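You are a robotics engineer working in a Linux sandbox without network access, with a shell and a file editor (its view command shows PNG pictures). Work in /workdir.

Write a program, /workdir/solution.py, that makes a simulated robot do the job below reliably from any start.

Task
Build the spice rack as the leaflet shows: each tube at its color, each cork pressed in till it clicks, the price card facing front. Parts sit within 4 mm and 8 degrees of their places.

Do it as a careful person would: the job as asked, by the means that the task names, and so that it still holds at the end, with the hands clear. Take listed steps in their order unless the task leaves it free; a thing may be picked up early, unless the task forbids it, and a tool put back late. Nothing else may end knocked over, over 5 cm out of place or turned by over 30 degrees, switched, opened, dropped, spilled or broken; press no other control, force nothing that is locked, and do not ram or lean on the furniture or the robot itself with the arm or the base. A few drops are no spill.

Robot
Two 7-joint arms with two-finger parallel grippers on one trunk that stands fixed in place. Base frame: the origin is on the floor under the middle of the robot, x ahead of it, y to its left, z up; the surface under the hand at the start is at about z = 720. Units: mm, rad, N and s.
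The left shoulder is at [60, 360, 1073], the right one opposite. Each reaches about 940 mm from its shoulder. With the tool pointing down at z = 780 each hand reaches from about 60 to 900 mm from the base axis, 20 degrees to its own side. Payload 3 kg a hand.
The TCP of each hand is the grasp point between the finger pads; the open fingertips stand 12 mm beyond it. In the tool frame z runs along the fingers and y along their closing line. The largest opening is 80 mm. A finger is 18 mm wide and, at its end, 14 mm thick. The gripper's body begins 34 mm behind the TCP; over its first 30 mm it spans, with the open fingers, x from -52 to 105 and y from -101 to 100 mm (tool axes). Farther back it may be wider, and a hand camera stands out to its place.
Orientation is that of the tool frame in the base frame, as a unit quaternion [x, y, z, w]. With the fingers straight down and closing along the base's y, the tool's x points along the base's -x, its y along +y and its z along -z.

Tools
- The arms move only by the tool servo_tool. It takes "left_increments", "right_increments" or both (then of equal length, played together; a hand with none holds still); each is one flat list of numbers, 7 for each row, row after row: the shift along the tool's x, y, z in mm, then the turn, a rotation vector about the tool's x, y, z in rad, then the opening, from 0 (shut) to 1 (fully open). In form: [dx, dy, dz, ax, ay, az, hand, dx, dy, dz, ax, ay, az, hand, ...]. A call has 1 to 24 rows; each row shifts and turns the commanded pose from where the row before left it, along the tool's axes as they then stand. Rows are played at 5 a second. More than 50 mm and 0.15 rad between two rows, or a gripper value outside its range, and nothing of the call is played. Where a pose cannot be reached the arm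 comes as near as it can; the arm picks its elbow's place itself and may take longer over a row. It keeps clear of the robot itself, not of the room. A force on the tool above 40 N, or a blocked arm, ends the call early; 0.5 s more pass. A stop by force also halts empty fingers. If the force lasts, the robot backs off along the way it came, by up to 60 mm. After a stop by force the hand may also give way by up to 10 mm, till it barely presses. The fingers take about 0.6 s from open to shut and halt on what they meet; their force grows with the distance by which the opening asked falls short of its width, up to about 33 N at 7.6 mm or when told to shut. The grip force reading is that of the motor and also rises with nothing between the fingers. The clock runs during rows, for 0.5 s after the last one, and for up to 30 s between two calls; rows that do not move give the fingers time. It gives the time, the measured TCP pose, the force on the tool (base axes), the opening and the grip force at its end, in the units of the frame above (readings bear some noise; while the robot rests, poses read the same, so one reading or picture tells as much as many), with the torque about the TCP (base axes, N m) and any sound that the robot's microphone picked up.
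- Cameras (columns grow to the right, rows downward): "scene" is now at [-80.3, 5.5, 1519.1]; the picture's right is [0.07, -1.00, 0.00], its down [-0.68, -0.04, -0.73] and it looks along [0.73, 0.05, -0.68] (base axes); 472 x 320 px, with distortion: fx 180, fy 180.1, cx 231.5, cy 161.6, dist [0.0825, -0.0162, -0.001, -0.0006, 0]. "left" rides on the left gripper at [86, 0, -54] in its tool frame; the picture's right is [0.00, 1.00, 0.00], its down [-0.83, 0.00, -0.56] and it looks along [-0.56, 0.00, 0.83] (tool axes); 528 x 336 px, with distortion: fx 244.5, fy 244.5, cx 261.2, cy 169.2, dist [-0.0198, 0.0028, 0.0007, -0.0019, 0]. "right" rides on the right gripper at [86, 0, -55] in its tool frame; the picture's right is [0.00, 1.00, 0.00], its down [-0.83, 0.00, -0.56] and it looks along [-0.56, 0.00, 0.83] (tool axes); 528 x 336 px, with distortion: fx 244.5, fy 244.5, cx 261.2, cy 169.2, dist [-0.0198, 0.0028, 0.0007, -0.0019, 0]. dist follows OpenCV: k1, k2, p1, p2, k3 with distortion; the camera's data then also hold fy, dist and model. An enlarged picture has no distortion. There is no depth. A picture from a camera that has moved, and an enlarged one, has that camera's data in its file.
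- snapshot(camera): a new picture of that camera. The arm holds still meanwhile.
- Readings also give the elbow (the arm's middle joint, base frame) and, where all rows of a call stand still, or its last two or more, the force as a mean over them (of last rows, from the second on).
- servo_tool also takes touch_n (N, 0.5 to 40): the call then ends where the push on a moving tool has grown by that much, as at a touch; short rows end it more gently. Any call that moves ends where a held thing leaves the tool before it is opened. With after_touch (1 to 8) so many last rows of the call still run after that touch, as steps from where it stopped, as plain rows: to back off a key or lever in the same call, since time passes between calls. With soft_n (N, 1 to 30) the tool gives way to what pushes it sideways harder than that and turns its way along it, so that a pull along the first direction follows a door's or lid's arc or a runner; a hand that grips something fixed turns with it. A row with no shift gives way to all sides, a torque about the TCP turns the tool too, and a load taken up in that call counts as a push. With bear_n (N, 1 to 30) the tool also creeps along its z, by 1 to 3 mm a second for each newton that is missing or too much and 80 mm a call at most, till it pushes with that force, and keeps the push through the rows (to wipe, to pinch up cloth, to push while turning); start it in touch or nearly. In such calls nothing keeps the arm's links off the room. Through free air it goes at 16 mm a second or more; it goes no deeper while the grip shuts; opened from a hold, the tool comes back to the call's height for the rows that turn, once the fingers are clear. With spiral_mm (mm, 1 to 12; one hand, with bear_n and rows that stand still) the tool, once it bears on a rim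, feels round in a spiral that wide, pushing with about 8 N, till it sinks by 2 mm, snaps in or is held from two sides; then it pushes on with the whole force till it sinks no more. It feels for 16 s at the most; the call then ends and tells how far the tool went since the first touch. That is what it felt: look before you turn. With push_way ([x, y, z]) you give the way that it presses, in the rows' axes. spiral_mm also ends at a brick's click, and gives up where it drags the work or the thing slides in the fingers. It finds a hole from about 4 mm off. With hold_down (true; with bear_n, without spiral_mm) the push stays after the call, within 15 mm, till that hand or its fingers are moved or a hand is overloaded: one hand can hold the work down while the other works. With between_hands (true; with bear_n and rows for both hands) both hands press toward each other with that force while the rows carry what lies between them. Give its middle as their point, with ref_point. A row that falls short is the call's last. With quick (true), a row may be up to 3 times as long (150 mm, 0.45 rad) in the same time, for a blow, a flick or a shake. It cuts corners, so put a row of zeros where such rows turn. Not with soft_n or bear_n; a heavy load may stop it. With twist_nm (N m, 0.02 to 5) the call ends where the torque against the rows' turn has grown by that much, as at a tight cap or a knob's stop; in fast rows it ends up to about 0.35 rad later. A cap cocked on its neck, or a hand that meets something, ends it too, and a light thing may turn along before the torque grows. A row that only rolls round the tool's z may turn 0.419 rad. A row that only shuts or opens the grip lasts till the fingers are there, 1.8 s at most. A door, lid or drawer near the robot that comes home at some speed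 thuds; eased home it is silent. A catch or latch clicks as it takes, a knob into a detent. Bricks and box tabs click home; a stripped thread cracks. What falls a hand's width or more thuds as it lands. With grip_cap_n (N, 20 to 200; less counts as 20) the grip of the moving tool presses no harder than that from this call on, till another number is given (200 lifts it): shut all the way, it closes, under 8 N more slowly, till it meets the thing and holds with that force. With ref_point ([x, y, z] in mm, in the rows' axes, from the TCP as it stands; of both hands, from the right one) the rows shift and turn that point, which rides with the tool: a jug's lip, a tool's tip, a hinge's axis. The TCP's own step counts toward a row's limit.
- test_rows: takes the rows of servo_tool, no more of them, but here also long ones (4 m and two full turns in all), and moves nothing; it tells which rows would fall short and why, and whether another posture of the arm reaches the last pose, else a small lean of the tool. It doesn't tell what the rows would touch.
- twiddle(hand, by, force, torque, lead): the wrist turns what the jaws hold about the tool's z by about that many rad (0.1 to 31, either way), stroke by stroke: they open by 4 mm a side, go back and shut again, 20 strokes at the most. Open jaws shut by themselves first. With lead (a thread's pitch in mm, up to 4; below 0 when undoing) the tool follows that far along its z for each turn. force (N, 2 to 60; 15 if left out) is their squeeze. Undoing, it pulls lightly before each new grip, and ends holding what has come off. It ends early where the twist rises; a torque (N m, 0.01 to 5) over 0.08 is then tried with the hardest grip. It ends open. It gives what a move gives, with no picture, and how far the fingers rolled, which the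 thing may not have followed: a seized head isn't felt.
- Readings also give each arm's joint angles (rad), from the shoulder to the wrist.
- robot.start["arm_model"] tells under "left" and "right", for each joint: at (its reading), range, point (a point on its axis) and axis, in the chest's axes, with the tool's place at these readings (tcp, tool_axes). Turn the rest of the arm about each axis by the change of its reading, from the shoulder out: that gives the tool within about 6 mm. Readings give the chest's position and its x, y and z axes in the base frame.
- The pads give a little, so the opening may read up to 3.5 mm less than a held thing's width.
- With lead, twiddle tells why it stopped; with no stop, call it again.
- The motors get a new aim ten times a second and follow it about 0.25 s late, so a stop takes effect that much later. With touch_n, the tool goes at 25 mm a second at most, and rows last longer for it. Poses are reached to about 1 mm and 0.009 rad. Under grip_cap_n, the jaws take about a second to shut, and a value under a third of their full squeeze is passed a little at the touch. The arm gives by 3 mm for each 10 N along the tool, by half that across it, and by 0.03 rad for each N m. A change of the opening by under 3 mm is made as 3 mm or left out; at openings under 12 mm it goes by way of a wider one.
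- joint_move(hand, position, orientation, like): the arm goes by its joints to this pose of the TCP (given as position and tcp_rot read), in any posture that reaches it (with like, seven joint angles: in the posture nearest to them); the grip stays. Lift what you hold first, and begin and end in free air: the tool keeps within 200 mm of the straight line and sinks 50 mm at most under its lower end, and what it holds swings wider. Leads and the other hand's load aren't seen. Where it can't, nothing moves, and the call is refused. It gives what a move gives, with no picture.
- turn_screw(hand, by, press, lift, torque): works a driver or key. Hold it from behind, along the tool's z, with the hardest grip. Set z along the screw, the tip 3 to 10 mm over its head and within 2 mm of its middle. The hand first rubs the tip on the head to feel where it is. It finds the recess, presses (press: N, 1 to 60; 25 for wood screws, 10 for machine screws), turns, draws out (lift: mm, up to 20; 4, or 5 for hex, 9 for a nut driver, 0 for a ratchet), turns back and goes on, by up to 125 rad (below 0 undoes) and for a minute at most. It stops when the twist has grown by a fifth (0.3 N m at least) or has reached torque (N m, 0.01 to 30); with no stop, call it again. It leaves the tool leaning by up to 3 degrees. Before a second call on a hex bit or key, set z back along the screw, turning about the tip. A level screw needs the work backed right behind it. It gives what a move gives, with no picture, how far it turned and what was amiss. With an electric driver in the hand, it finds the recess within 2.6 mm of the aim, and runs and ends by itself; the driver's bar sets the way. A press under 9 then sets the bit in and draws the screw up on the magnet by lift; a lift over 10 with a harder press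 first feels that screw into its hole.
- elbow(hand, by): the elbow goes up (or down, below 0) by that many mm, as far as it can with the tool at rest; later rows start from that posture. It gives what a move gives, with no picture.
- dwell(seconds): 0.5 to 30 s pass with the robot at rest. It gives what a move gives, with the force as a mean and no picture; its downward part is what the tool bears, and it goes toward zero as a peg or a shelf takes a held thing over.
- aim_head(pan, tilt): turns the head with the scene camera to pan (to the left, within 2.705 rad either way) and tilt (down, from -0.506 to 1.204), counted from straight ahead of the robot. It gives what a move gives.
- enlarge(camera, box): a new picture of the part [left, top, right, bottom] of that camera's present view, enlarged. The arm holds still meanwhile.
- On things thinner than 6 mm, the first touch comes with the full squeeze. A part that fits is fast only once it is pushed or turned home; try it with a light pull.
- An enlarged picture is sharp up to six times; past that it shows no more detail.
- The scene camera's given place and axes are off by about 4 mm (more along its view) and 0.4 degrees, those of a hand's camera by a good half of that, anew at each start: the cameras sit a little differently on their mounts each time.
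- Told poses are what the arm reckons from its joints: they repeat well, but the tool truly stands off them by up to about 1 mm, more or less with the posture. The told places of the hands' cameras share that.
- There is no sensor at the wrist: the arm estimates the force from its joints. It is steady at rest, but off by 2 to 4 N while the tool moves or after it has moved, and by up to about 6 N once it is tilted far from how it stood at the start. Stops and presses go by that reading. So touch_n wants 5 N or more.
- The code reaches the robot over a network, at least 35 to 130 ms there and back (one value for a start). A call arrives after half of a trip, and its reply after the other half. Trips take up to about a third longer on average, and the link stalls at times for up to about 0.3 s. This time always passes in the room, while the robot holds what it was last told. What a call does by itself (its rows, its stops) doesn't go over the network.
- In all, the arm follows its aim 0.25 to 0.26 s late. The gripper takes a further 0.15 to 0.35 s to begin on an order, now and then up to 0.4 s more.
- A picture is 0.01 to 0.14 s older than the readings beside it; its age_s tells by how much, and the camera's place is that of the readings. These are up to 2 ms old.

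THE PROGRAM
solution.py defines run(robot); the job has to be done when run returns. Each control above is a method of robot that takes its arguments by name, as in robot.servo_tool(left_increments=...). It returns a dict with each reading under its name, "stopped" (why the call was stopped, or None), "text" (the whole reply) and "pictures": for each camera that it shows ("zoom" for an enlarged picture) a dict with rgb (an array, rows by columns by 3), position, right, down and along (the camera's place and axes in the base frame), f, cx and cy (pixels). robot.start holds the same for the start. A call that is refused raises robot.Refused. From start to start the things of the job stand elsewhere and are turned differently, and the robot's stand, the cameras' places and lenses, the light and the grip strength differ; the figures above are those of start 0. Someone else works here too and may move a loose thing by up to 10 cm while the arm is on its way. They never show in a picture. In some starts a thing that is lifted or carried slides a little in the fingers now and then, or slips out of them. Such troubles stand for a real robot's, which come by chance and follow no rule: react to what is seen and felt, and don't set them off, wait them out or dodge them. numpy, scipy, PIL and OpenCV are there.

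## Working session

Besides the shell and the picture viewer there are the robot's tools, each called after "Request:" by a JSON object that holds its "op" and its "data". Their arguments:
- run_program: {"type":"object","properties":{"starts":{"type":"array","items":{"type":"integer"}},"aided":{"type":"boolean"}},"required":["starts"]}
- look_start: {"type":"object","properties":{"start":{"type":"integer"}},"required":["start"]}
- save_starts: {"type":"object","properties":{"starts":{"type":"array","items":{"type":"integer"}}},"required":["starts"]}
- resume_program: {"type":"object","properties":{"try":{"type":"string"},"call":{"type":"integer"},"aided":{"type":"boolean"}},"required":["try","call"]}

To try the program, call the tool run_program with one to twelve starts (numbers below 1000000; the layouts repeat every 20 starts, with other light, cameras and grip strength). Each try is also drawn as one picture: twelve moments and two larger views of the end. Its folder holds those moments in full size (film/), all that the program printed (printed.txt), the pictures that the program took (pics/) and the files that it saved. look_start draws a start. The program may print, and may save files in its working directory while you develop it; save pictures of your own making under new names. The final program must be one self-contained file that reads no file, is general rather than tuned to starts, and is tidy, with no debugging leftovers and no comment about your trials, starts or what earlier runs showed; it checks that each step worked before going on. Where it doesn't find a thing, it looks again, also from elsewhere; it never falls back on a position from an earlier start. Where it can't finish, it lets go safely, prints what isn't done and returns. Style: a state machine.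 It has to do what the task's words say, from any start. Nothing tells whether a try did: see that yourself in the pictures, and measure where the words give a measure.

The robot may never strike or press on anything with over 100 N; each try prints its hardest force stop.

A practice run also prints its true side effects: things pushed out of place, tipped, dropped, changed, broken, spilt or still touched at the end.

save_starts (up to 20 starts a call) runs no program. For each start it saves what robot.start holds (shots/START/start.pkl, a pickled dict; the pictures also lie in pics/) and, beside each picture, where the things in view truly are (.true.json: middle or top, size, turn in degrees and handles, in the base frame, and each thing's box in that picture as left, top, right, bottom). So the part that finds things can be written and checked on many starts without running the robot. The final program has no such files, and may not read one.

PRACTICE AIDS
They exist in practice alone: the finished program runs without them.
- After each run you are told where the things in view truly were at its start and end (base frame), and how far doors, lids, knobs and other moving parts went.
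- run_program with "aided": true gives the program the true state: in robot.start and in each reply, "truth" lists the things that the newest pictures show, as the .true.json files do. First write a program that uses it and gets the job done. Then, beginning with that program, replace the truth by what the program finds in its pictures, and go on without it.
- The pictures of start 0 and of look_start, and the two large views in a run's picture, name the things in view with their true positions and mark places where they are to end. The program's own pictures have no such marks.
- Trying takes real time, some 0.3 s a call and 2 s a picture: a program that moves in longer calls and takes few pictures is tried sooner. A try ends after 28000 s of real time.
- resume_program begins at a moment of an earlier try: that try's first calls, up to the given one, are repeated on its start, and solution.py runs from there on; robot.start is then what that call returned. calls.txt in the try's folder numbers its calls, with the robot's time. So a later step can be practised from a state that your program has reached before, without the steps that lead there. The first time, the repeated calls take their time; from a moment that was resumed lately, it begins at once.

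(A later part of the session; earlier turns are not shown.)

```bash
cd /workdir && sed -n 420,800p src/final.py
```

```text
        return edges.sum(axis=1) / 255 + 0.5 * contrast.sum(axis=1)

    def edges(self, outline, pose, reach):
        """Outline points with an edge within reach, and for each the plane from the lens through it."""
        pixels, normals, _ = self.trace(outline, pose)
        span = max(reach / self.pixel_size(spot(pose)), 1.5)
        offsets = np.arange(-np.ceil(span) - 1.5, np.ceil(span) + 1.6, 0.5)
        probes = pixels[:, None] + offsets[:, None] * normals[:, None]
        along = normals[:, None, ::-1] * (1, -1)
        profile = np.mean([self.tone_at(probes + k * along) for k in (-1.5, 0, 1.5)], axis=0)
        slope, offsets = norm(profile[:, 2:] - profile[:, :-2], axis=2), offsets[1:-1]
        before, here, after = slope[:, :-2], slope[:, 1:-1], slope[:, 2:]
        peaks = here * (here >= before) * (here > after) / (1 + (offsets[1:-1] / span) ** 2)
        best = np.arange(len(pixels)), peaks.argmax(axis=1)
        bend = np.minimum(before[best] - 2 * here[best] + after[best], -1e-6)
        offset = offsets[1:-1][best[1]] + 0.25 * np.clip((before[best] - after[best]) / bend, -2, 2)
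        found = peaks[best] > 2.5
        pixels = pixels + offset[:, None] * normals
        planes = np.column_stack([normals, -((pixels - self.centre) * normals).sum(axis=1) / self.focal])
        return outline[found, :3], unit(planes[found])

    def misfit(self, pose, points, planes, scale=0.3):
        """The distances of the points from their planes, those beyond the scale counted lightly."""
        scale = max(scale, 0.5 * self.pixel_size(spot(pose)))
        distance = (place(inv(self.pose) @ pose, points) * planes).sum(axis=1) / scale
        return 0.4 * np.sign(distance) * np.sqrt(np.log1p(distance ** 2))


@dataclass
class Fit:
    pose: np.ndarray
    score: float


class Matcher:
    """Fits a shape of one colour to some views; the floor and the other shapes may hide some of it."""

    def __init__(self, shape, colour, views, floor=-np.inf, others=()):
        self.shape, self.colour, self.views = shape, colour, views
        self.floor, self.others = floor, others

    def outlines(self, pose):
        pairs = [(view, view.outline(self.shape, pose, self.floor, self.others)) for view in self.views]
        return [(view, outline) for view, outline in pairs if len(outline) > 8]

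    def scores(self, outlines, pose, shifts, tolerance):
        total = sum(view.agreement(rows, self.colour, pose, shifts, tolerance) for view, rows in outlines)
        return total / (20 + sum(len(rows) for _, rows in outlines)) * np.ones(len(shifts))

    def score(self, pose):
        return self.scores(self.outlines(pose), pose, np.zeros((1, 3)), 0.4)[0]

    def share(self, pose):
        """How much of what the views show of the shape's core has its colour."""
        core = place(pose, self.shape.core)
        likeness = np.concatenate([view.likeness_at(self.colour, core[view.sees(core, self.others)])
                                   for view in self.views])
        return likeness.mean() if len(likeness) else 0.0

    def confirms(self, fit):
        return fit.score > SEEN and self.share(fit.pose) > 0.2

    def guesses(self, pose, basis, spans, count, grid=2.0):
        """The best few fits on a grid that spans so far along and about the basis' axes."""
        lever = self.shape.radius + norm(spot(pose) - spot(basis))
        steps = [grid] * 3 + [np.degrees(1.3 * grid / lever)] * 3
        ranges = [step * np.arange(-(span // step), span // step + 1) for span, step in zip(spans, steps)]
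        shifts = np.array(list(itertools.product(*ranges[:3]))) @ basis[:3, :3].T
        outlines = [(view, rows[::1 + len(rows) // 160]) for view, rows in self.outlines(pose)]
        poses = [moved(pose, (0, 0, 0, *spin), basis) for spin in itertools.product(*ranges[3:])]
        scores = np.array([self.scores(outlines, turned, shifts, grid / 2) for turned in poses])
        corners = np.array([self.shape.low, self.shape.high])
        best = []
        for index in np.argsort(-scores, axis=None)[:300]:
            guess = frame(shifts[index % len(shifts)]) @ poses[index // len(shifts)]
            gaps = [abs(place(guess, corners) - place(other.pose, corners)).max() for other in best]
            if all(gap > 1.6 * grid for gap in gaps):
                best.append(Fit(guess, scores.flat[index]))
            if len(best) == count:
                break
        return best

    def refine(self, start, basis, slack):
        """Draws the outline onto the edges; slack is how far it may well move along and about each axis."""
        pose, step, slack = start, np.zeros(6), np.array(slack, float)
        for reach in (2.0, 1.2, 0.8):
            seen = [(view, view.edges(outline, pose, reach)) for view, outline in self.outlines(pose)]

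            def errors(values):
                tried = moved(start, values * slack, basis)
                return np.concatenate([view.misfit(tried, *edges) for view, edges in seen] + [values])

            step = least_squares(errors, step, method="lm", xtol=1e-3, ftol=1e-3).x
            pose = moved(start, step * slack, basis)
        return Fit(pose, self.score(pose))

    def fit(self, pose, spans, slack, basis=None, count=3, grid=2.0):
        """The best of the refined guesses; the basis is the room's axes at the pose, unless given."""
        basis = frame(spot(pose)) if basis is None else basis
        guesses = self.guesses(pose, basis, spans, count, grid)
        return max((self.refine(guess.pose, basis, slack) for guess in guesses), key=lambda fit: fit.score)

    def seeds(self, points, rests, count):
        """The likeliest poses among the shape's rests set at these points, by colour and top edges."""
        middle = np.mean(place(rests[0], self.shape.core), axis=0)
        looks = [(view, view.sees(points + middle, self.others)) for view in self.views]
        witnesses = sum(seen.astype(float) for _, seen in looks) + 0.05
        found = []
        for rest in rests:
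            core, share = place(rest, self.shape.core), np.zeros(len(points))
            for view, seen in looks:
                share[seen] += view.likeness_at(self.colour, points[seen, None] + core).mean(axis=1)
            likely, merit = share > 0.6 * witnesses, np.zeros(len(points))
            top = self.shape.outline(place(inv(rest), 2000 * Z))
            for view, seen in looks:
                if (likely & seen).any():
                    origin = points[likely & seen].mean(axis=0)
                    merit[likely & seen] += view.agreement(top, self.colour, frame(origin) @ rest,
                                                           points[likely & seen] - origin, 2.5) / len(top)
            merit /= witnesses + 0.2
            found += [(merit[index], frame(points[index]) @ rest) for index in np.flatnonzero(likely)]
        seeds = []
        for _, seed in sorted(found, key=lambda pair: -pair[0]):
            if len(seeds) < count and all(norm(spot(seed) - spot(other)) > 11 for other in seeds):
                seeds.append(seed)
        return seeds


def centre_camera(camera, views):
    """Shifts the camera on its hand to where its views show the open fingers in their true place."""
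    shifts = []
    for view in map(copy, views):
        view.blockers = []
        fit = Matcher(FINGERTIPS, None, [view]).fit(view.hand, (7, 7, 7, 0, 0, 0), (5, 5, 5, 0, 0, 0), grid=1)
        shifts.append(spot(inv(fit.pose) @ view.hand))
    camera.mount = frame(np.median(shifts, axis=0)) @ camera.mount


def calibrate(cameras, views, base):
    """Turns the cameras about their fingertips till their views agree on the base; gives its pose."""
    sightings, mounts = [], [camera.mount for camera in cameras]
    for view in views:
        fit = Matcher(BASE, WOOD, [view]).fit(base, (10, 10, 0, 0, 0, 1), (5, 5, 3, 0.5, 0.5, 1), count=1)
        if fit.score > SEEN:
            sightings.append((view, view.edges(view.outline(BASE, fit.pose), fit.pose, 0.8)))

    def apply(values):
        for camera, mount, error in zip(cameras, mounts, values[6:].reshape(-1, 3)):
            camera.mount = turn(0.25 * error) @ mount
        return moved(base, values[:6] * (10, 10, 10, 0.05, 0.05, 2), frame(spot(base)))

    def errors(values):
        pose = apply(values)
        return np.concatenate([view.misfit(pose, *edges, 0.8) for view, edges in sightings] + [values])

    return apply(least_squares(errors, np.zeros(6 + 3 * len(cameras)), method="lm").x)


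def name_colours(colours, known):
    """Gives each of the colours a different one of the known colours' names."""
    differences = np.reshape(colours, (-1, 1, 3)) - list(known.values())
    _, order = linear_sum_assignment(differences ** 2 @ (1, 1, 0.25))
    return [list(known)[index] for index in order]


# ---------------------------------------------------------------- moving

class Trouble(Exception):
    """A move was refused, stopped or fell short."""


class Link:
    """The robot's controls and their newest readings."""

    def __init__(self, robot):
        self.robot, self.readings = robot, robot.start

    def move(self, control, **arguments):
        try:
            self.readings = getattr(self.robot, control)(**arguments)
        except self.robot.Refused as refusal:
            raise Trouble(str(refusal)) from refusal
        return self.readings

    def picture(self, side, box):
        reply = self.robot.enlarge(camera=side, box=box)
        self.readings = {**self.readings, **reply}
        return reply["pictures"]["zoom"]


class Arm:
    """One arm with its gripper and camera; its aim is the pose that it was last told to take."""
    ROWS, ROW_TURN, FULL_GAP = 24, 8.0, 80.0
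    PAUSE = [[0] * 6] * 2
    ROLLED_OVER = 2.0    # rad of the forearm's joint, past which the wrist may meet its limits
    UPPER_ARM, FOREARM, WRIST, WRIST_OFFSET = 326.0, 393.0, 207.0, 88.0
    MOST_BEND, MOST_TWIST = 19.0, 150.0

    def __init__(self, link, side):
        self.link, self.side = link, side
        self.sign = 1 if side == "left" else -1
        start = link.readings
        self.shoulder = np.add(start["chest position"], start["arm_model"][side]["point"][0])
        picture = start["pictures"][side]
        axes = Rotation.from_matrix(np.transpose([picture[key] for key in ("right", "down", "along")]))
        self.camera = Camera(inv(self.pose) @ frame(picture["position"], axes.as_matrix()))
        self.lens = View(picture, self.camera, self.pose)
        self.aim, self.opening, self.first_joints = self.pose, self.FULL_GAP, self.joints
        self.trim = np.eye(4)    # the error of the told pose, as far as it is known while the arm rests
        self.clicked = False

    def reading(self, name):
        return self.link.readings[f"{self.side}_{name}"]

    @property
    def pose(self):
        return frame(self.reading("position"), Rotation.from_quat(self.reading("tcp_rot")).as_matrix())

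    @property
    def gap(self):
        return self.reading("finger_gap")

    @property
    def joints(self):
        return self.reading("joint angles")

    def bearing_to(self, point):
        return bearing(point - self.shoulder)

    def wrist_at(self, pose):
        """The way from the shoulder to the wrist: along the fingers and across them."""
        pointing = pose[:3, 2]
        wrist = spot(pose) - self.WRIST * pointing - self.shoulder
        return wrist @ pointing, norm(np.cross(wrist, pointing)) - self.WRIST_OFFSET

    def spare_reach(self, pose):
        """How much farther the arm could stretch at this pose."""
        return self.UPPER_ARM + self.FOREARM - norm(self.wrist_at(pose))

    def middle_twist(self, pose):
        return self.bearing_to(spot(pose)) - 55 * self.sign

    def wrist_allows(self, pose):
        """Whether the wrist twists far enough for this pose, and bends far enough outward."""
        wrist = self.wrist_at(pose)
        stretch = norm(wrist)
        cosine = (stretch ** 2 + self.FOREARM ** 2 - self.UPPER_ARM ** 2) / (2 * stretch * self.FOREARM)
        bend = np.degrees(np.arccos(np.clip(cosine, -1, 1))) - bearing(wrist)
        twist = self.coordinates(pose)[6] - self.middle_twist(pose)
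        return bend < self.MOST_BEND and abs(twist) < self.MOST_TWIST

    def coordinates(self, pose):
        """Position, lean from the vertical and twist about it, the twist wound within the wrist's range."""
        lean = unit(np.cross(-Z, pose[:3, 2])) * angle_between(-Z, pose[:3, 2])
        twist = bearing(-(turn(-lean) @ pose)[:3, 0])
        middle = self.middle_twist(pose)
        return np.array([*spot(pose), *lean, middle + wrapped(twist - middle)])

    def rows_to(self, target, step):
        start, end = self.coordinates(self.aim), self.coordinates(target)
        change = end - start
        count = int(max(norm(change[:3]) / step, (norm(change[3:6]) + abs(change[6])) / self.ROW_TURN)) + 1
        way = np.linspace(start, end, count + 1)
        poses = [frame(point[:3]) @ turn(point[3:6]) @ attitude(point[6] + 180, 0) for point in way]
        moves = [inv(before) @ after for before, after in zip(poses, poses[1:])]
        return [[*spot(move), *np.radians(rotation_vector(move))] for move in moves]

    def play(self, rows, **options):
        """Plays rows of increments; tells whether something stopped them."""
        self.trim, hand = np.eye(4), self.opening / self.FULL_GAP
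        for first in range(0, len(rows), self.ROWS):
            flat = [float(value) for row in rows[first:first + self.ROWS] for value in (*row, hand)]
            reply = self.link.move("servo_tool", **{self.side + "_increments": flat}, **options)
            sounds = [text for text in reply["text"].splitlines() if text.startswith("heard")]
            self.clicked |= any("snap" in sound or "click" in sound for sound in sounds)
            if reply["stopped"]:
                return True
        return False

    def reckon(self, target):
        """Updates the estimate of the commanded pose; tells whether the tool is at the target."""
        error = inv(target) @ self.pose
        arrived = norm(spot(error)) < 3 and norm(rotation_vector(error)) < 2
        drift = frame(0.4 * spot(error)) @ turn(0.4 * rotation_vector(error))
        self.aim = target @ drift if arrived else self.pose
        return arrived

    def go(self, target, step=45.0, exact=True, **options):
        for _ in range(2):
            stopped = self.play(self.rows_to(target, step) + self.PAUSE, **options)
            arrived = self.reckon(target)
            if stopped:
                raise Trouble(self.link.readings["stopped"])
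            if arrived or (not exact and norm(spot(self.pose) - spot(target)) < 20):
                return
        raise Trouble(f"the {self.side} hand does not reach {np.round(spot(target))}")

    def settle(self, target, point):
        """Goes to the target and trims till the point, which rides with the tool, is there as well."""
        self.go(target, 5.0, touch_n=12)
        for _ in range(3):
            miss = point - place(self.pose @ inv(target), point)
            if norm(miss[:2]) < 0.35:
                break
            self.aim = frame(miss) @ self.aim
            self.play([[*miss @ self.pose[:3, :3], 0, 0, 0]])

    def feel(self, shift, force, step=3.0):
        """Moves by the shift till the push has grown by the force; tells whether it did."""
        target = frame(shift) @ self.aim
        touched = self.play(self.rows_to(target, step), touch_n=force)
        self.aim = frame(spot(self.pose), target[:3, :3]) if touched else target
        return touched

    def spiral(self, width, force):
        """Feels round for a hole under the held part and pushes the part down into it."""
        self.play(self.PAUSE, spiral_mm=width, bear_n=force, push_way=(-Z @ self.pose[:3, :3]).tolist())
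        self.aim = frame(spot(self.pose), self.aim[:3, :3])

    def grip(self, opening, **options):
        self.opening = opening
        self.play(self.PAUSE, **options)

    def unwind(self, height):
        """Takes the arm aside, high above the work, and back to its first posture."""
        self.play(self.rows_to(raised(self.aim, max(height - spot(self.aim)[2], 0)), 30) + self.PAUSE)
        aside = frame((520, 330 * self.sign, height)) @ attitude(180, 0)
        self.link.move("joint_move", hand=self.side, position=spot(aside).tolist(), like=self.first_joints,
                       orientation=Rotation.from_matrix(aside[:3, :3]).as_quat().tolist())
        self.reckon(aside)

    def travel(self, target, height):
        """Up to the height, across, and down to the target."""
        if abs(self.joints[4]) > self.ROLLED_OVER:
            self.unwind(height + 110)
        here = self.aim
        if norm(spot(target)[:2] - spot(here)[:2]) > 20 or norm(rotation_vector(inv(here) @ target)) > 20:
            if spot(here)[2] < height - 5:
                self.go(raised(here, height - spot(here)[2]), exact=False)
            if spot(target)[2] < height - 5:
                self.go(raised(target, height - spot(target)[2]), exact=False)
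        self.go(target)

    def box_around(self, point, span):
        """The part of the camera's picture that shows so many mm around the point."""
        self.lens.hand = self.pose
        size = self.lens.size
        half = size / 2 * np.clip(span / self.lens.pixel_size(point) / size[1], 1 / 6, 1)
        middle = np.clip(self.lens.project(point), half, size - half)
        return [int(round(value)) for value in (*middle - half, *middle + half)]


# ---------------------------------------------------------------- the kit

@dataclass(frozen=True)
class Kind:
    name: str
    shape: Shape
    count: int
    width: float           # between the pads
    room: float            # beside each pad as the fingers come and go
    sunk: float            # how deep it stands in its holder
    symmetry: float        # the least turn about the vertical that leaves it looking the same; 0 if round
    grips: tuple           # each a heading, a pitch, and the grasp point ahead of and above its middle
    leans: tuple = ()      # in which a round part comes to rest after a fall
    rescues: tuple = ()    # the grips for a part that has fallen over, its x axis up

    @cached_property
    def fingertips(self):
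        return Shape(fingers(self.width + 2 * self.room)[::2])


def lying_grips(above):
    """Grips that only move a lying part: they leave no room to stand it up."""
    return tuple((90 - 90 * side, -side * pitch, 5.5 * side, above)
                 for side in (1, -1) for pitch in (70, 90, 112))


ENDS = Kind("end", END, count=2, width=12, room=10, sunk=12, symmetry=180,
            grips=((0, 12, 2, 24), (0, 40, -10, 16)))
RAILS = Kind("rail", RAIL, count=1, width=52, room=10, sunk=0, symmetry=180,
```

```bash
cd /workdir && sed -n 800,1220p src/final.py
```

```text
RAILS = Kind("rail", RAIL, count=1, width=52, room=10, sunk=0, symmetry=180,
             grips=((-90, 25, 0, 4), (90, 25, 0, 4)))
TUBES = Kind("tube", TUBE, count=8, width=22, room=5, sunk=26, symmetry=0,
             grips=((0, 30, -3, 42),),
             leans=(0, 28, 90), rescues=((0, -45, 5.5, 42), *lying_grips(0)))
CORKS = Kind("cork", CORK, count=8, width=24, room=5, sunk=10, symmetry=0,
             grips=((0, 30, -1.5, 15.5), (0, 36, -2, 15.5), (0, 22, 0, 15.5)),
             leans=(0, 62, 90, 180),
             rescues=((0, -45, 5.5, 14), *lying_grips(7), (0, -135, 1.5, -5), (0, -165, 0, -3)))
CARDS = Kind("card", CARD, count=1, width=60, room=8, sunk=16, symmetry=360,
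             grips=((0, 45, -3, 15),))
COLOURS = {"end": WALNUT, "rail": WOOD, "cork": WOOD, "card": WHITE, **SPICES}


@dataclass(eq=False)
class Place:
    """Where a part goes, in the rack or in a holder; depth is its way from the mouth to the seat."""
    name: str
    kind: Kind
    pose: np.ndarray
    depth: float
    in_rack: bool = True
    attempts: int = 0
    tamps: int = 0
    rechecked: bool = False

    @property
    def mouth(self):
        return place(self.pose, (self.kind.shape.low[2] + self.depth) * Z)

    def holds(self, pose, within=15):
        return pose is not None and norm(spot(pose) - spot(self.pose)) < within

    def seats(self, pose):
        return self.holds(pose, 4) and lean_of(pose) < 6


@dataclass(eq=False)
class Part:
    name: str
    kind: Kind
    pose: np.ndarray = None    # None while it is in a hand or lost
    sunk: float = 0.0
    at: Place = None           # its place in the rack, once it is seated there
    strayed: bool = False      # whether it has ever had to be looked for again

    @property
    def fallen(self):
        return self.pose is not None and lean_of(self.pose) > UPRIGHT


@dataclass
class Transfer:
    """One part's way, in one hand, from where it is to a place."""
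    part: Part
    goal: Place
    arm: Arm
    hold: np.ndarray              # the part in the tool's frame
    pick: np.ndarray              # the part's pose as it is taken
    seat: np.ndarray              # and as it is to end
    grasped: np.ndarray = None    # the tool's pose as it took the part
    misses: int = 0

    @property
    def corking(self):
        return self.part.kind is CORKS and self.goal.in_rack

    @property
    def held_pose(self):
        return self.arm.pose @ self.hold

    @property
    def load(self):
        return self.part.kind.shape, self.held_pose

    def hand_for(self, pose):
        """The tool's pose that puts the part at this one."""
        return pose @ inv(self.hold)


# ---------------------------------------------------------------- finding things

TABLE_HEIGHT = 720.0
TRAVEL_HEIGHT = 200.0                                       # of the tool over the board
LOOKOUTS = ((540, 220, 1020), (480, 380, 1060), (620, 160, 1060))
SCAN_SPOTS = ((-0.3, 0.68, 0), (0.35, 0.68, 0), (0.3, 0.15, -45), (-0.3, 0.15, -20))
VANTAGES = ((0, 300), (0, 320), (-25, 300), (15, 360))      # the swing and height of one scan after another
SUPPORTS = (0, 13, 26)                                      # heights at which a fallen part may rest


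class Finder:
    """Looks at the work, and keeps what is known of the rack, the parts and their holders."""

    def __init__(self, robot):
        self.link = Link(robot)
        self.arms = [Arm(self.link, "left"), Arm(self.link, "right")]
        self.base = self.ground = None
        self.parts, self.places, self.holders = [], [], []
        self.spices, self.searches = dict(SPICES), 0

    @property
    def board(self):
        return spot(self.base)[2] + BASE.low[2]

    def other(self, arm):
        return self.arms[arm is self.arms[0]]

    def open_places(self):
        return [each for each in self.places if all(part.at is not each for part in self.parts)]

    def astray(self, part):
        """Whether the part is known to be neither in the rack nor in a holder."""
        if part.pose is None or part.at:
            return False
        return not any(holder.seats(part.pose) for holder in self.holders)

    def known_parts(self, without=None):
        """The shapes and poses of the parts whose places are known."""
        return [(part.kind.shape, part.pose) for part in self.parts
                if part is not without and part.pose is not None]

    def scene(self, without=None):
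        return [(BASE, self.base)] + self.known_parts(without)

    def holder_tops(self):
        return [(HOLDER, frame(holder.mouth)) for holder in self.holders]

    def supports(self, foot):
        """Whether something is under this point for a part to rest on: the base, the board or a holder."""
        on_base = place(inv(self.base), foot)
        if BASE.contains(on_base * (1, 1, 0)):
            return abs(on_base[2] - BASE.high[2]) < 5
        tops = [spot(pose)[2] for shape, pose in self.holder_tops() if covered(foot, [(shape, pose)])]
        return self.board - 3.5 < foot[2] < max(tops, default=self.board) + 5

    def matcher(self, part, views, floor=-np.inf):
        return Matcher(part.kind.shape, COLOURS[part.name], views, floor, self.known_parts(part))

    def travel(self, arm, target):
        arm.travel(target, self.board + TRAVEL_HEIGHT)

    def stand_by(self, arm):
        """Takes the arm to its side, from where its camera overlooks the rack."""
        station = self.base @ frame((-235, 370 * arm.sign, 210)) @ attitude(180 - 55 * arm.sign, -45)
        if norm(spot(arm.pose) - spot(station)) > 5:
            self.travel(arm, station)

    def look(self, arm, point=None, span=np.inf):
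        """A view of so many mm around the point, or of all that the arm's camera sees."""
        point = place(arm.pose, 100 * Z) if point is None else point
        picture = self.link.picture(arm.side, arm.box_around(point, span))
        hands = [(hand_shape(each.gap), each.pose) for each in self.arms]
        return View(picture, arm.camera, arm.trim @ arm.pose, hands)

    def look_with_both(self, point=None, span=np.inf):
        return [self.look(arm, point, span) for arm in self.arms]

    def look_down(self, arm, point, heading, height):
        point = np.array([point[0], point[1], self.board])
        lens = frame(point + height * Z) @ attitude(heading, 30)
        self.travel(arm, lens @ frame(-spot(arm.camera.mount)))
        return self.look(arm, point, 0.95 * height)

    def scan(self, arm):
        """Views from above of the arm's half of the board."""
        low, high = self.ground.min(axis=0), self.ground.max(axis=0)
        swing, height = VANTAGES[self.searches % len(VANTAGES)]
        views = []
        for ahead, aside, heading in SCAN_SPOTS:
            point = (low + high) / 2 + (high - low) / 2 * (ahead, aside * arm.sign, 0)
            views.append(self.look_down(arm, point, (heading + swing) * arm.sign, height))
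        self.stand_by(arm)
        return views

    def find_board(self, views):
        """Learns the board's colour in each camera; gives a grid of the points on it, or None."""
        corners = []
        for view in views:
            mask = cv2.morphologyEx(view.board_pixels().astype(np.uint8), cv2.MORPH_OPEN, np.ones((5, 5)))
            count, labels, stats, _ = cv2.connectedComponentsWithStats(mask)
            if count < 2 or stats[1:, cv2.CC_STAT_AREA].max() < 0.03 * mask.size:
                return None
            board = labels == 1 + stats[1:, cv2.CC_STAT_AREA].argmax()
            view.camera.board = np.median(view.colours[board], axis=0)
            hull = cv2.convexHull(np.argwhere(board)[:, ::-1])[:, 0]
            corners.extend(view.on_plane(hull, TABLE_HEIGHT + 10))
        (x0, y0, _), (x1, y1, _) = np.min(corners, axis=0), np.max(corners, axis=0)
        return np.array([(x, y, 0) for x in np.arange(x0, x1, 4) for y in np.arange(y0, y1, 4)])

    def find_base(self, views, heights, rise):
        """The base's pose, its middle within the rise of one of the heights; None if it isn't seen."""
        matcher = Matcher(BASE, WOOD, views)
        points = np.vstack([self.ground[::3] + height * Z for height in heights])
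        seeds = matcher.seeds(points, [turn(Z, heading) for heading in range(-40, 41, 4)], 5)
        spans, slack = (12, 20, rise, 0, 0, 2), (5, 5, rise / 2, 0, 0, 2)
        fits = [matcher.fit(seed, spans, slack, count=1, grid=4) for seed in seeds]
        best = max(fits, key=lambda fit: fit.score, default=None)
        return best.pose if best and best.score > SEEN else None

    def find_standing(self, kind, views):
        """The poses of parts of this kind that stand in their holders, leaving out the known ones."""
        known, shape = self.scene(), kind.shape
        foot = self.board + (12 if kind is RAILS else 1)
        points = self.ground[~covered(self.ground, known)] + (foot - shape.low[2]) * Z
        matcher = Matcher(shape, COLOURS.get(kind.name), views, foot + kind.sunk, known)
        spin = np.degrees(8 / shape.high[:2].max())
        rests = [turn(Z, heading) for heading in np.arange(-90, 90, spin)] if kind.symmetry else [np.eye(4)]
        spans = (8, 8, 0, 0, 0, spin if kind.symmetry else 0)
        guesses = [matcher.guesses(seed, frame(spot(seed)), spans, 1)[0].pose
                   for seed in matcher.seeds(points, rests, 5 + 4 * kind.count)]
        slack = (3, 3, 3, 0, 0, 3 if kind.symmetry else 0)
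        fits = [matcher.refine(guess, frame(spot(guess)), slack) for guess in guesses]
        found = []
        for fit in sorted(fits, key=lambda fit: -fit.score):
            if fit.score > SEEN and not shape.meets_any(fit.pose, known + found, 4):
                found.append((shape, fit.pose))
        return [pose for _, pose in found]

    def find_fallen(self, part, views):
        """The likeliest poses of a round part that lies, leans or stands outside its holder."""
        shape = part.kind.shape
        matcher = Matcher(shape, COLOURS[part.name], views, others=self.scene(part))
        ground = self.ground[~covered(self.ground, self.known_parts(part))]
        points = np.vstack([ground + (self.board + support) * Z for support in SUPPORTS])
        feet = [shape.foot(seed) for lean in part.kind.leans
                for seed in matcher.seeds(points, shape.rests(lean), 5)]
        feet = [foot for n, foot in enumerate(feet) if all(norm(foot - other) > 12 for other in feet[:n])]
        return self.fit_rests(part, views, feet)

    def fit_rests(self, part, views, feet):
        """The poses in which the views may show a round part at rest near one of the feet."""
        shape = part.kind.shape
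        matcher = Matcher(shape, COLOURS[part.name], views, others=self.scene(part))
        rests = [rest for lean in part.kind.leans for rest in shape.rests(lean)]
        starts = [frame(foot) @ rest for rest in rests for foot in feet]
        guesses = [matcher.guesses(start, frame(spot(start)), (9, 9, 6, 0, 0, 0), 1, grid=3)[0]
                   for start in starts]
        fits = []
        for guess in sorted(guesses, key=lambda guess: -guess.score)[:8]:
            tilt = 6 * lies(guess.pose)
            spans, slack = (4, 2, 4, 2 * tilt, 3 * tilt, 0), (4, 3, 3, tilt, tilt, 0)
            fits.append(matcher.fit(guess.pose, spans, slack, guess.pose, count=1))
        return [fit.pose for fit in fits if matcher.confirms(fit) and self.supports(shape.foot(fit.pose))
                and not covered(spot(fit.pose), self.known_parts(part))]

    def likeliest(self, part, poses, views, floor=-np.inf):
        """The pose that fits the views best, or None; a lying tube's ends are told by its clear neck."""
        def neck_shows(pose):
            matcher = Matcher(NECK, None, views, others=[*self.scene(part), (TUBE, pose)])
            return matcher.score(pose) + matcher.share(pose)

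        pose = max(poses, key=self.matcher(part, views, floor).score, default=None)
        if part.kind is not TUBES or pose is None or not lies(pose):
            return pose
        return TUBE.upended(pose) if neck_shows(TUBE.upended(pose)) > neck_shows(pose) + 0.2 else pose

    def find_lost(self, part, views):
        """Looks for the part where it was being taken to, and all over the board."""
        goals = [goal for goal in self.open_places() if goal.name == part.name and goal.attempts]
        poses = [pose for pose in (self.sight(part, goal, views) for goal in goals) if pose is not None]
        poses += self.find_fallen(part, views) if part.kind.rescues else []
        part.pose, part.sunk = self.likeliest(part, poses, views), 0
        for goal in goals:
            if goal.holds(part.pose):
                part.sunk = goal.depth
                part.at = goal if part.kind is not CORKS and goal.seats(part.pose) else None

    def take_stock(self, views):
        """Looks in the holders for the parts whose places aren't known."""
        for kind in (RAILS, ENDS, CARDS, CORKS, TUBES):
            missing = [part for part in self.parts if part.kind is kind and part.pose is None]
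            poses = self.find_standing(kind, views) if missing else []
            holders = [holder for holder in self.holders if holder.kind is kind]
            if kind.rescues and len(holders) >= kind.count:
                poses = [pose for pose in poses if any(holder.holds(pose, 7) for holder in holders)]
            poses = poses[:len(missing)]
            if not poses:
                continue
            if kind is TUBES:
                missing = self.tell_tubes(missing, poses, views)
            height = np.median([spot(pose)[2] for pose in poses])
            for part, pose in zip(missing, poses):
                part.pose, part.sunk = raised(pose, height - spot(pose)[2]), kind.sunk
                if kind is CARDS and not self.shows_print(part.pose):
                    part.pose = part.pose @ turn(Z, 180)
                if not any(holder.holds(part.pose) for holder in self.holders):
                    self.holders.append(Place(kind.name, kind, part.pose, kind.sunk, in_rack=False))

    def sight(self, part, goal, views):
        """The part's pose if the views show it in the place, seated or not; else None."""
        kind = part.kind
        lean, spin = 2 * (kind is not CORKS), 2 * bool(kind.symmetry)
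        floor = spot(goal.pose)[2] + kind.shape.low[2] + min(goal.depth, 12) * (kind is not RAILS)
        matcher = self.matcher(part, views, floor)
        fit = matcher.fit(raised(goal.pose, 5), (2, 2, 8, 0, 0, 0), (2, 2, 2, lean, lean, spin))
        return fit.pose if matcher.confirms(fit) else None

    def measure(self, job):
        """The pose of the part under the hand, or None; one that strayed may rest in another way."""
        part, shape = job.part, job.part.kind.shape
        if part.strayed:
            views = self.look_with_both(spot(part.pose), 2 * shape.radius + 50)
        else:
            views = [self.look(job.arm, spot(part.pose), 2 * shape.high[:2].max() + 60)]
        floor = spot(part.pose)[2] + shape.low[2] + part.sunk
        matcher, spin = self.matcher(part, views, floor), 3 if part.kind.symmetry else 0
        if part.fallen:
            fit = matcher.fit(job.pick, (4, 8, 8, 8, 8, 0), (3, 3, 3, 5, 5, 0), job.pick)
        else:
            fit = matcher.fit(job.pick, (8, 8, 0, 0, 0, spin), (3, 3, 0.5, 0, 0, spin))
        poses = [fit.pose] if matcher.confirms(fit) else []
        if part.strayed:
            rivals = self.fit_rests(part, views, [shape.foot(part.pose)])
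            poses += [pose for pose in rivals if not poses or lean_of(pose, fit.pose) > UPRIGHT]
        return self.likeliest(part, poses, views, floor)

    def measure_hold(self, job, views):
        """Finds how the part lies in the fingers, slid or swung as well; tells whether that is clear."""
        hand, matcher = job.arm.pose, self.matcher(job.part, views)
        slid = matcher.fit(job.held_pose, (16, 0, 20, 0, 0, 0), (5, 0.5, 5, 0.15, 0, 0.15), hand)
        swung = matcher.fit(job.held_pose, (16, 0, 20, 0, 22, 0), (5, 0.5, 5, 0.15, 5, 0.15), hand)
        fit = swung if swung.score > slid.score + 1.8 / job.part.kind.shape.radius else slid
        if fit.score > SEEN:
            job.hold = inv(hand) @ fit.pose
        return fit.score > FAIRLY_SEEN

    def sees_rack(self, arm, held=()):
        """Whether the arm sees the base in its place; trims the arm's view so that they agree."""
        view = self.look(arm, spot(self.base), 210)
        matcher = Matcher(BASE, WOOD, [view], others=[*self.known_parts(), *held])
        fit = matcher.fit(self.base, (0, 0, 0, 0.8, 0.8, 0), (0, 0, 0, 0.4, 0.4, 0.1), view.pose, count=2)
        if fit.score > PLAINLY_SEEN:
            arm.trim = self.base @ inv(fit.pose) @ arm.trim
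        return fit.score > PLAINLY_SEEN

    def find_rack(self, views):
        """Finds the rack again, which stands loose, and takes its places and parts along."""
        found = self.find_base(views, [spot(self.base)[2]], 0)
        if found is not None:
            for each in self.places + [part for part in self.parts if part.at]:
                each.pose = found @ inv(self.base) @ each.pose
            self.base = found

    def find_mouth(self, job, views):
        """Whether the views show the cork's tube, which leans a little; puts the seat over its mouth."""
        tube = min((part for part in self.parts if part.kind is TUBES and part.at),
                   key=lambda part: norm(spot(part.pose) - spot(job.seat)))
        others = [*self.known_parts(tube), job.load]
        matcher = Matcher(TUBE, COLOURS[tube.name], views, spot(tube.at.pose)[2] + 26, others)
        fit = matcher.fit(tube.at.pose, (4, 4, 1, 0, 0, 0), (3, 3, 0.7, 0, 0, 0), count=6, grid=1)
        if fit.score > SEEN:
            job.goal.pose[:2, 3] = job.seat[:2, 3] = spot(fit.pose)[:2]
        return fit.score > SEEN

    def shows_print(self, pose):
        """Whether the card's side toward the robot is the printed one, which is partly dark."""
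        arm = min(self.arms, key=lambda arm: norm(spot(arm.pose) - spot(pose)))
        view = self.look(arm, spot(pose), 100)
        face = place(pose, [(-1.5, y, z) for y in range(-24, 25, 3) for z in range(-4, 19, 2)])
        ink, paper = np.percentile(view.sample(view.colours, view.project(face))[:, 2], (20, 85))
        return ink < paper - 0.3

    def read_labels(self, views):
        """The colours of the swatches on the base's front, hole by hole."""
        colours = []
        for y in HOLES:
            swatch = [(BASE.low[0], y + along, z) for along in range(-10, 11, 2) for z in (3.2, 4, 4.8)]
            points = place(self.base, swatch)
            readings = [view.colour_at(points) for view in views if view.sees(points).all()]
            if not readings:
                raise Trouble("a swatch on the base is out of sight")
            colours.append(np.mean(readings, axis=0))
        return name_colours(colours, SPICES)

    def tell_tubes(self, tubes, poses, views):
        """Which of the tubes stands at each of the poses; notes their colours for the next time."""
        colours = [self.spice_colour(pose, poses, views) for pose in poses]
        names = name_colours(colours, {tube.name: self.spices[tube.name] for tube in tubes})
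        self.spices.update(zip(names, colours))
        return [tube for name in names for tube in tubes if tube.name == name]

    def spice_colour(self, pose, poses, views):
        """The colour in one of some tubes: from most nearly above or, if burnt out there, from the side."""
        views = sorted(views, key=lambda view: norm((spot(view.pose) - spot(pose))[:2]))
        others = [(TUBE, other) for other in poses if other is not pose]
        for (core, shade), view in itertools.product(((TUBE.core[:4], 0), (TUBE.core[4:], 0.5)), views):
            points = place(pose, core)
            points = points[view.sees(points, others) & view.sample(view.exposed, view.project(points))]
            if len(points) > 2:
                return view.colour_at(points) + (0, 0, shade)
        return WHITE

    def list_places(self, labels):
        """The rack's places in the order of the leaflet's steps."""
        def seat(x, y, z):
            return self.base @ frame((x, y, BASE.high[2] + z))

        holes = dict(zip(labels, HOLES))
        return ([Place("end", ENDS, seat(ROW, y, 25), 11) for y in END_SLOTS]
                + [Place("rail", RAILS, seat(ROW, 0, 54), 11)]
                + [Place(name, TUBES, seat(ROW, holes[name], 38), 70) for name in SPICES]
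                + [Place("cork", CORKS, seat(ROW, y, 90), 10) for y in HOLES]
                + [Place("card", CARDS, seat(CARD_SLOT, 0, 13), 12)])


# ---------------------------------------------------------------- planning

MARGINS = (6, 5, 4, 3, 2, 1)    # of room round the hand, the widest first
BETWEEN_TUBES = (55, 45)        # headings at which the fingers pass the next tubes in the row
ROLLS = (0, 12, -12)            # of the hand about a lying part's axis
STEEP = 50                      # the pitch of a grip from which on the wrist may meet its limits
# How a round part is put down where the rail has been: how far ahead and aside, its heading and its lean.
BENCH_POSES = ((40, -50, 0, 0), (0, 0, 0, 90), (0, 0, -30, 90), (0, 0, 30, 90),
               (0, 50, 0, 90), (0, 50, 180, 115))


class Planner(Finder):
    """Chooses the part, the arm and the grip, and a stop on the way where no one grip will do."""

    def vacant(self, places):
        return [each for each in places if not each.kind.shape.meets_any(each.pose, self.scene(), 2)]
```

```bash
cd /workdir && sed -n 1220,1625p src/final.py
```

```text
        return [each for each in places if not each.kind.shape.meets_any(each.pose, self.scene(), 2)]

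    def free_holders(self, kind, near):
        free = self.vacant(holder for holder in self.holders if holder.kind is kind)
        return sorted(free, key=lambda holder: norm(spot(holder.pose) - spot(near)))

    def benches(self, kind):
        """The free places in which a round part can stand or lie where the rail has been."""
        spots = [spot(holder.pose) for holder in self.holders if holder.kind is RAILS and kind.leans]
        poses = [frame((x + ahead, y + aside, self.board)) @ kind.shape.resting(heading, lean)
                 for x, y, _ in spots for ahead, aside, heading, lean in BENCH_POSES]
        return self.vacant(Place(kind.name, kind, pose, 0, in_rack=False) for pose in poses)

    def plan(self, goal):
        """The next transfer toward the goal: of a part that is almost there, else of a stray, else of any."""
        spares = [part for part in self.parts
                  if part.name == goal.name and part.pose is not None and not part.at]
        spares.sort(key=lambda part: abs(spot(inv(goal.pose) @ part.pose)[1]))
        there = [part for part in spares if goal.holds(part.pose)]
        strays = [part for part in spares if self.astray(part)]
        holders, benches = self.free_holders(goal.kind, goal.pose), self.benches(goal.kind)
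        if there:
            return self.route(there, goal, holders)
        return (self.route(strays, goal, holders + benches) or self.lay_down(strays, benches)
                or self.route(spares, goal, holders) or self.route(spares, goal, benches))

    def route(self, parts, goal, stops):
        """The transfer of one of the parts that leaves most room: to the goal, or to a stop on the way."""
        for margin in MARGINS if parts else ():
            onward = (stop for stop in stops
                      if self.transfer([Part(goal.name, goal.kind, stop.pose)], goal, margin))
            for target in itertools.chain([goal], onward):
                job = self.transfer(parts, target, margin)
                if job:
                    return job
        return None

    def lay_down(self, parts, benches):
        """A transfer of a fallen part to any of the benches, from where it is easier to take."""
        fallen = [part for part in parts if part.fallen]
        jobs = (self.transfer(fallen, bench, margin) for margin in MARGINS[::2] for bench in benches)
        return next(filter(None, jobs), None)

    def transfer(self, parts, goal, margin):
        """A transfer by an arm and a grip that reach both one of the parts and the goal, or None."""
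        for part in parts:
            from_rack = goal.in_rack and goal.holds(part.pose)
            for arm in sorted(self.arms, key=lambda arm: norm(spot(part.pose) - arm.shoulder)):
                for heading, pitch, ahead, above in part.kind.rescues if part.fallen else part.kind.grips:
                    hold = inv(turn(Z, heading) @ frame((ahead, 0, above)) @ attitude(0, pitch))
                    pick = self.facing(part.pose, part, arm, hold, margin, from_rack)
                    if pick is None:
                        continue
                    seat = self.facing(goal.pose, part, arm, hold, margin, goal.in_rack)
                    if seat is not None:
                        return Transfer(part, goal, arm, hold, pick, seat)
        return None

    def facing(self, pose, part, arm, hold, margin, in_rack=False):
        """The same pose, turned within the part's symmetry so that the arm can hold it there, or None."""
        symmetry, away = part.kind.symmetry, arm.bearing_to(spot(pose))
        pointing = bearing((pose @ inv(hold))[:3, 2])
        if symmetry:
            spins = [symmetry * round((away - bearing(pose[:3, 0])) / symmetry)]
        elif lies(pose):
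            spins = ROLLS
        elif in_rack:
            spins = bearing(self.base[:3, 0]) - pointing - arm.sign * np.array(BETWEEN_TUBES)
        else:
            spins = away - pointing + np.array(sorted(range(-30, 31, 3), key=abs))
        poses = (pose @ turn(Z, spin * np.sign(pose[2, 2])) for spin in spins)
        if lies(pose) or lean_of(hold, turn(X, 180)) > STEEP:
            poses = (pose for pose in poses if arm.wrist_allows(pose @ inv(hold)))
        return next((pose for pose in poses if self.within_reach(arm, pose @ inv(hold), part, margin)), None)

    def within_reach(self, arm, pose, part, margin):
        """Whether the arm gets to the pose with its hand clear of the other things, both by the margin."""
        things = self.scene(part)
        leeway = margin / 2 - 3.5    # the fingers are rounder than their shape, and they feel their way
        return (arm.spare_reach(pose) > 2 * margin
                and HAND_BODY.lowest(pose) > self.board + margin
                and part.kind.fingertips.lowest(pose) > self.board + leeway
                and not HAND_BODY.meets_any(pose, things + self.holder_tops(), margin)
                and not part.kind.fingertips.meets_any(pose, things, leeway))

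    def clear_height(self, job):
        """How high the part's foot has to be to pass over what stands near its way."""
        carried = job.part.kind.shape
        way = np.linspace(spot(job.pick), spot(job.seat), 20)[:, :2]
        tops = [spot(pose)[2] + carried.low[2] + depth
                for pose, depth in ((job.pick, job.part.sunk), (job.seat, job.goal.depth))]
        for shape, pose in self.known_parts(job.part):
            near = norm(shape.high[:2]) + norm(carried.high[:2]) + 15
            if norm(way - spot(pose)[:2], axis=1).min() < near:
                tops.append(spot(pose)[2] + shape.high[2])
        return max(tops) + 25


# ---------------------------------------------------------------- the job

LOOK_HEIGHT = 55.0              # of the hand over a part that it looks at
SEATED = 5.5                    # the most that a part stops short of its seat once it has gone in
TOUCH, PRESSES = 7.0, (22, 30)  # N
MOST_TAMPS, MOST_MISSES, MOST_ATTEMPTS, MOST_TROUBLES = 2, 3, 10, 12


class State(Enum):
    SURVEY = auto()
    CHOOSE = auto()
    SEARCH = auto()
    LOCATE = auto()
    GRASP = auto()
    CARRY = auto()
    ALIGN = auto()
    INSERT = auto()
    PRESS = auto()
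    RELEASE = auto()
    TAMP = auto()
    VERIFY = auto()
    PUT_BACK = auto()
    RECOVER = auto()
    INSPECT = auto()
    FINISH = auto()


class Builder(Planner):
    """The state machine: each state is the method of its name, which gives the next state."""

    def __init__(self, robot):
        super().__init__(robot)
        self.job, self.troubles, self.in_doubt = None, 0, False

    def run(self):
        state = State.SURVEY
        while state:
            try:
                state = getattr(self, state.name.lower())()
            except Trouble as trouble:
                print(f"{state.name.lower()}: {trouble}")
                self.troubles += 1
                if state is State.FINISH:
                    break
                state = State.RECOVER if self.troubles < MOST_TROUBLES else State.FINISH
        missing = [each.name for each in self.open_places()] if self.places else ["everything"]
        print("not done: " + ", ".join(missing) if missing else "the rack is built")

    def survey(self):
        """Finds the base, trues the cameras on it, reads its colours and finds the parts."""
        for x, y, z in LOOKOUTS[self.troubles % len(LOOKOUTS):]:
            for arm in sorted(self.arms, key=lambda arm: arm.sign * spot(arm.pose)[1]):
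                arm.travel(frame((x, arm.sign * y, z)) @ attitude(180, -10), z)
            wide = self.look_with_both()
            self.ground, self.base = self.find_board(wide), None
            if self.ground is not None:
                self.base = self.find_base(wide, TABLE_HEIGHT + np.array([0, 18, 36]), 12)
            if self.base is not None:
                break
        else:
            return State.FINISH
        fronts = self.look_with_both(spot(self.base), 250)
        for arm in self.arms:
            self.stand_by(arm)
        sides, tops = self.look_with_both(spot(self.base), 210), []
        for arm in self.arms:
            views = self.scan(arm)
            centre_camera(arm.camera, views)
            tops += views
        self.base = calibrate([arm.camera for arm in self.arms], fronts + sides + tops, self.base)
        self.places = self.list_places(self.read_labels(fronts))
        self.parts = [Part(each.name, each.kind) for each in self.places]
        self.take_stock(tops)
        return State.CHOOSE

    def choose(self):
        """Plans a transfer for the first of the leaflet's steps that isn't done."""
        self.job, goals = None, self.open_places()
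        if not goals:
            return State.INSPECT
        if self.in_doubt:
            return State.SEARCH
        step = [goal for goal in goals if goal.kind is goals[0].kind and goal.attempts < MOST_ATTEMPTS]
        for goal in step:
            self.job = self.plan(goal)
            if self.job:
                goal.attempts += 1
                return State.TAMP if self.job.corking and goal.seats(self.job.pick) else State.LOCATE
        if not step:
            return State.FINISH
        self.in_doubt = True
        raise Trouble(f"no {step[0].kind.name} is in sight and within reach")

    def search(self):
        """Looks at the whole board again, each time from elsewhere."""
        self.searches, self.in_doubt = self.searches + 1, False
        for arm in self.arms:
            self.stand_by(arm)
        views = [view for arm in self.arms for view in self.scan(arm)]
        for part in filter(self.astray, self.parts):
            part.pose = None
        self.find_rack(views)
        self.take_stock(views)
        for part in self.parts:
            if part.pose is None:
                part.strayed = True
                self.find_lost(part, views)
        return State.CHOOSE

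    def locate(self):
        """Measures the part from close above, since it may have been moved."""
        job, part, kind = self.job, self.job.part, self.job.part.kind
        self.stand_by(self.other(job.arm))
        job.arm.opening = min(kind.width + 2 * kind.room + 6, Arm.FULL_GAP)
        self.travel(job.arm, raised(job.hand_for(job.pick), LOOK_HEIGHT))
        part.pose = self.measure(job)
        if part.pose is None:
            self.lose(part)
        if part.pose is None or norm(rotation_vector(inv(job.pick) @ part.pose)) > UPRIGHT:
            return State.CHOOSE
        job.pick = part.pose
        for holder in self.holders:
            if holder.seats(part.pose):
                holder.pose = part.pose
        return State.GRASP

    def grasp(self):
        job, arm = self.job, self.job.arm
        target = job.hand_for(job.pick)
        arm.go(raised(target, 30), 20)
        touched = arm.feel(spot(target) - spot(arm.aim), 10, 3)
        if touched and norm(spot(arm.pose) - spot(target)) > 3:
            raise Trouble(f"the fingers met something at the {job.part.kind.name}")
        job.grasped = arm.pose
        arm.grip(0, grip_cap_n=20 if job.part.kind is CARDS else 200)
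        self.check_hold()
        job.hold = frame((spot(inv(job.grasped) @ job.pick) - spot(job.hold)) * (1, 0, 1)) @ job.hold
        job.part.pose, arm.clicked = None, False
        return State.CARRY

    def carry(self):
        """Draws the part out of its holder and takes it over its place."""
        job, arm = self.job, self.job.arm
        arm.go(raised(arm.aim, job.part.sunk + 8), 8)
        height = self.clear_height(job) - job.part.kind.shape.low[2] + spot(inv(job.hold))[2]
        if max(lean_of(job.pick), lean_of(job.seat)) > UPRIGHT:
            height = max(height, self.board + TRAVEL_HEIGHT)
        target = job.hand_for(raised(job.seat, job.goal.depth + 25))
        clear_of_mouth = frame(-15 * job.corking * unit(target[:3, 2] * (1, 1, 0)))
        arm.travel(clear_of_mouth @ target, height)
        return State.ALIGN

    def align(self):
        """Checks with both cameras how the part lies in the fingers, and that its place is still there."""
        job, arm, shape = self.job, self.job.arm, self.job.part.kind.shape
        self.check_hold()
        as_expected = not job.goal.in_rack or self.sees_rack(self.other(arm), [job.load])
        centre, span = spot(job.held_pose) - 12 * job.corking * Z, 2 * shape.radius + 50
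        views = [self.look(arm, centre, span - 2 * shape.high[2]),
                 self.look(self.other(arm), centre, min(span + 20 * job.corking, 230))]
        hold_is_clear = self.measure_hold(job, views)
        if job.corking:
            as_expected &= self.find_mouth(job, views) and hold_is_clear
        if not as_expected and self.first_doubt(job.goal):
            return State.PUT_BACK
        feasible = job.misses < MOST_MISSES and self.within_reach(arm, job.hand_for(job.seat), job.part, 0)
        return State.INSERT if feasible or not job.goal.in_rack else State.PUT_BACK

    def insert(self):
        """Lowers the part by touch; where it stops on a rim, feels round for the hole or starts afresh."""
        job, arm, goal = self.job, self.job.arm, self.job.goal
        nudge = place(turn(Z, 140 * (job.misses + 2 * goal.attempts)), 0.6 * job.misses * X)
        above = frame(nudge) @ raised(job.seat, goal.depth + 5)
        arm.settle(job.hand_for(above), place(above, goal.kind.shape.low * Z))
        arm.feel(-Z * (self.short_of_seat() + (4 if goal.in_rack else -1)), TOUCH)
        if self.holding() and self.short_of_seat() > SEATED and not job.corking:
            arm.spiral(4, 8)
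        self.check_hold()
        if self.short_of_seat() < SEATED or job.misses >= MOST_MISSES:
            return State.PRESS if job.corking else State.RELEASE
        job.misses += 1
        arm.go(raised(arm.aim, goal.depth + 5 - self.short_of_seat()), 8)
        return State.CARRY

    def press(self):
        self.press_till_click()
        return State.RELEASE

    def release(self):
        job = self.job
        self.let_go()
        job.part.pose, job.part.sunk = job.seat, job.goal.depth
        return State.VERIFY

    def tamp(self):
        """Presses a cork that hasn't clicked yet with the shut fingertips."""
        job, arm = self.job, self.job.arm
        self.stand_by(self.other(arm))
        arm.grip(0)
        arm.clicked = False
        self.travel(arm, frame(place(job.seat, 45 * Z), job.hand_for(job.seat)[:3, :3]))
        self.press_till_click()
        arm.go(raised(arm.aim, LOOK_HEIGHT), 15)
        arm.grip(Arm.FULL_GAP / 2)
        job.goal.tamps += 1
        if not arm.clicked:
            print("a cork was pressed, but no click was heard")
        return State.VERIFY

    def verify(self):
        """A cork is done at its click, any other part once the cameras see it seated."""
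        job, part, goal = self.job, self.job.part, self.job.goal
        if job.corking and job.arm.clicked:
            part.at = goal
            return State.CHOOSE
        span = min(2 * part.kind.shape.radius + 40, 230)
        part.pose = None if part.fallen else self.sight(part, goal, self.look_with_both(spot(job.seat), span))
        if part.pose is None:
            self.lose(part)
        elif goal.in_rack and goal.seats(part.pose) and (goal.tamps >= MOST_TAMPS or not job.corking):
            part.at = goal
        return State.CHOOSE

    def put_back(self):
        """Sends the held part to a holder or a bench, so that both hands are free for a fresh look."""
        job, self.in_doubt = self.job, True
        for goal in self.free_holders(job.part.kind, job.grasped) + self.benches(job.part.kind):
            seat = self.facing(goal.pose, job.part, job.arm, job.hold, 0)
            if seat is not None and not goal.holds(job.seat):
                job.pick, job.seat, job.goal, job.misses = job.seat, seat, goal, 0
                return State.CARRY
        return State.FINISH

    def recover(self):
        """Goes on with a part that is still held; else backs off and looks for it again."""
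        for arm in self.arms:
            arm.aim = arm.pose
        job = self.job
        if self.holding():
            job.misses += 1
            if job.corking and job.arm.clicked:
                return State.RELEASE
            return State.CARRY if job.misses < MOST_MISSES else State.PUT_BACK
        if job:
            self.let_go()
            self.lose(job.part)
        return State.CHOOSE if self.parts else State.SURVEY

    def inspect(self):
        """A last look at the parts that show on the finished rack."""
        for arm in self.arms:
            self.stand_by(arm)
        if all([self.sees_rack(arm) for arm in self.arms]):
            views = [self.look(arm, place(self.base, (0, 70 * arm.sign, 60)), 200) for arm in self.arms]
            for part in self.parts:
                if part.kind in (CORKS, CARDS) and self.sight(part, part.at, views) is None:
                    self.lose(part)
        return State.CHOOSE if self.open_places() else State.FINISH

    def finish(self):
        """Sets down what is still held, if it can where it was taken from, and takes the hands clear."""
        if self.holding():
            arm = self.job.arm
            with suppress(Trouble):
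                arm.travel(raised(self.job.grasped, self.job.part.sunk + 25), self.board + 230)
            arm.feel(-Z * (spot(arm.aim)[2] - self.board), TOUCH)
            self.let_go()
        if self.base is not None:
            for arm in self.arms:
                self.stand_by(arm)
        return None

    # ---- what the states share

    def holding(self):
        job = self.job
        return job is not None and job.arm.opening == 0 and abs(job.arm.gap - job.part.kind.width) < 4

    def check_hold(self):
        if not self.holding():
            raise Trouble(f"the {self.job.part.kind.name} is not in the fingers")

    def first_doubt(self, goal):
        """Asks for a fresh look at everything, once for each place; tells whether this was that once."""
        first, goal.rechecked = not goal.rechecked, True
        self.in_doubt |= first
        return first

    def lose(self, part):
        part.pose = part.at = None
        part.strayed = self.in_doubt = True

    def short_of_seat(self):
        return spot(self.job.held_pose)[2] - spot(self.job.seat)[2]

    def press_till_click(self):
        for force in PRESSES:
            if not self.job.arm.clicked:
                self.job.arm.feel(-40 * Z, force, 2)

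    def let_go(self):
        arm, kind = self.job.arm, self.job.part.kind
        arm.grip(kind.width + 2 * kind.room)
        arm.go(raised(arm.aim, LOOK_HEIGHT), 15)


def run(robot):
    Builder(robot).run()
```

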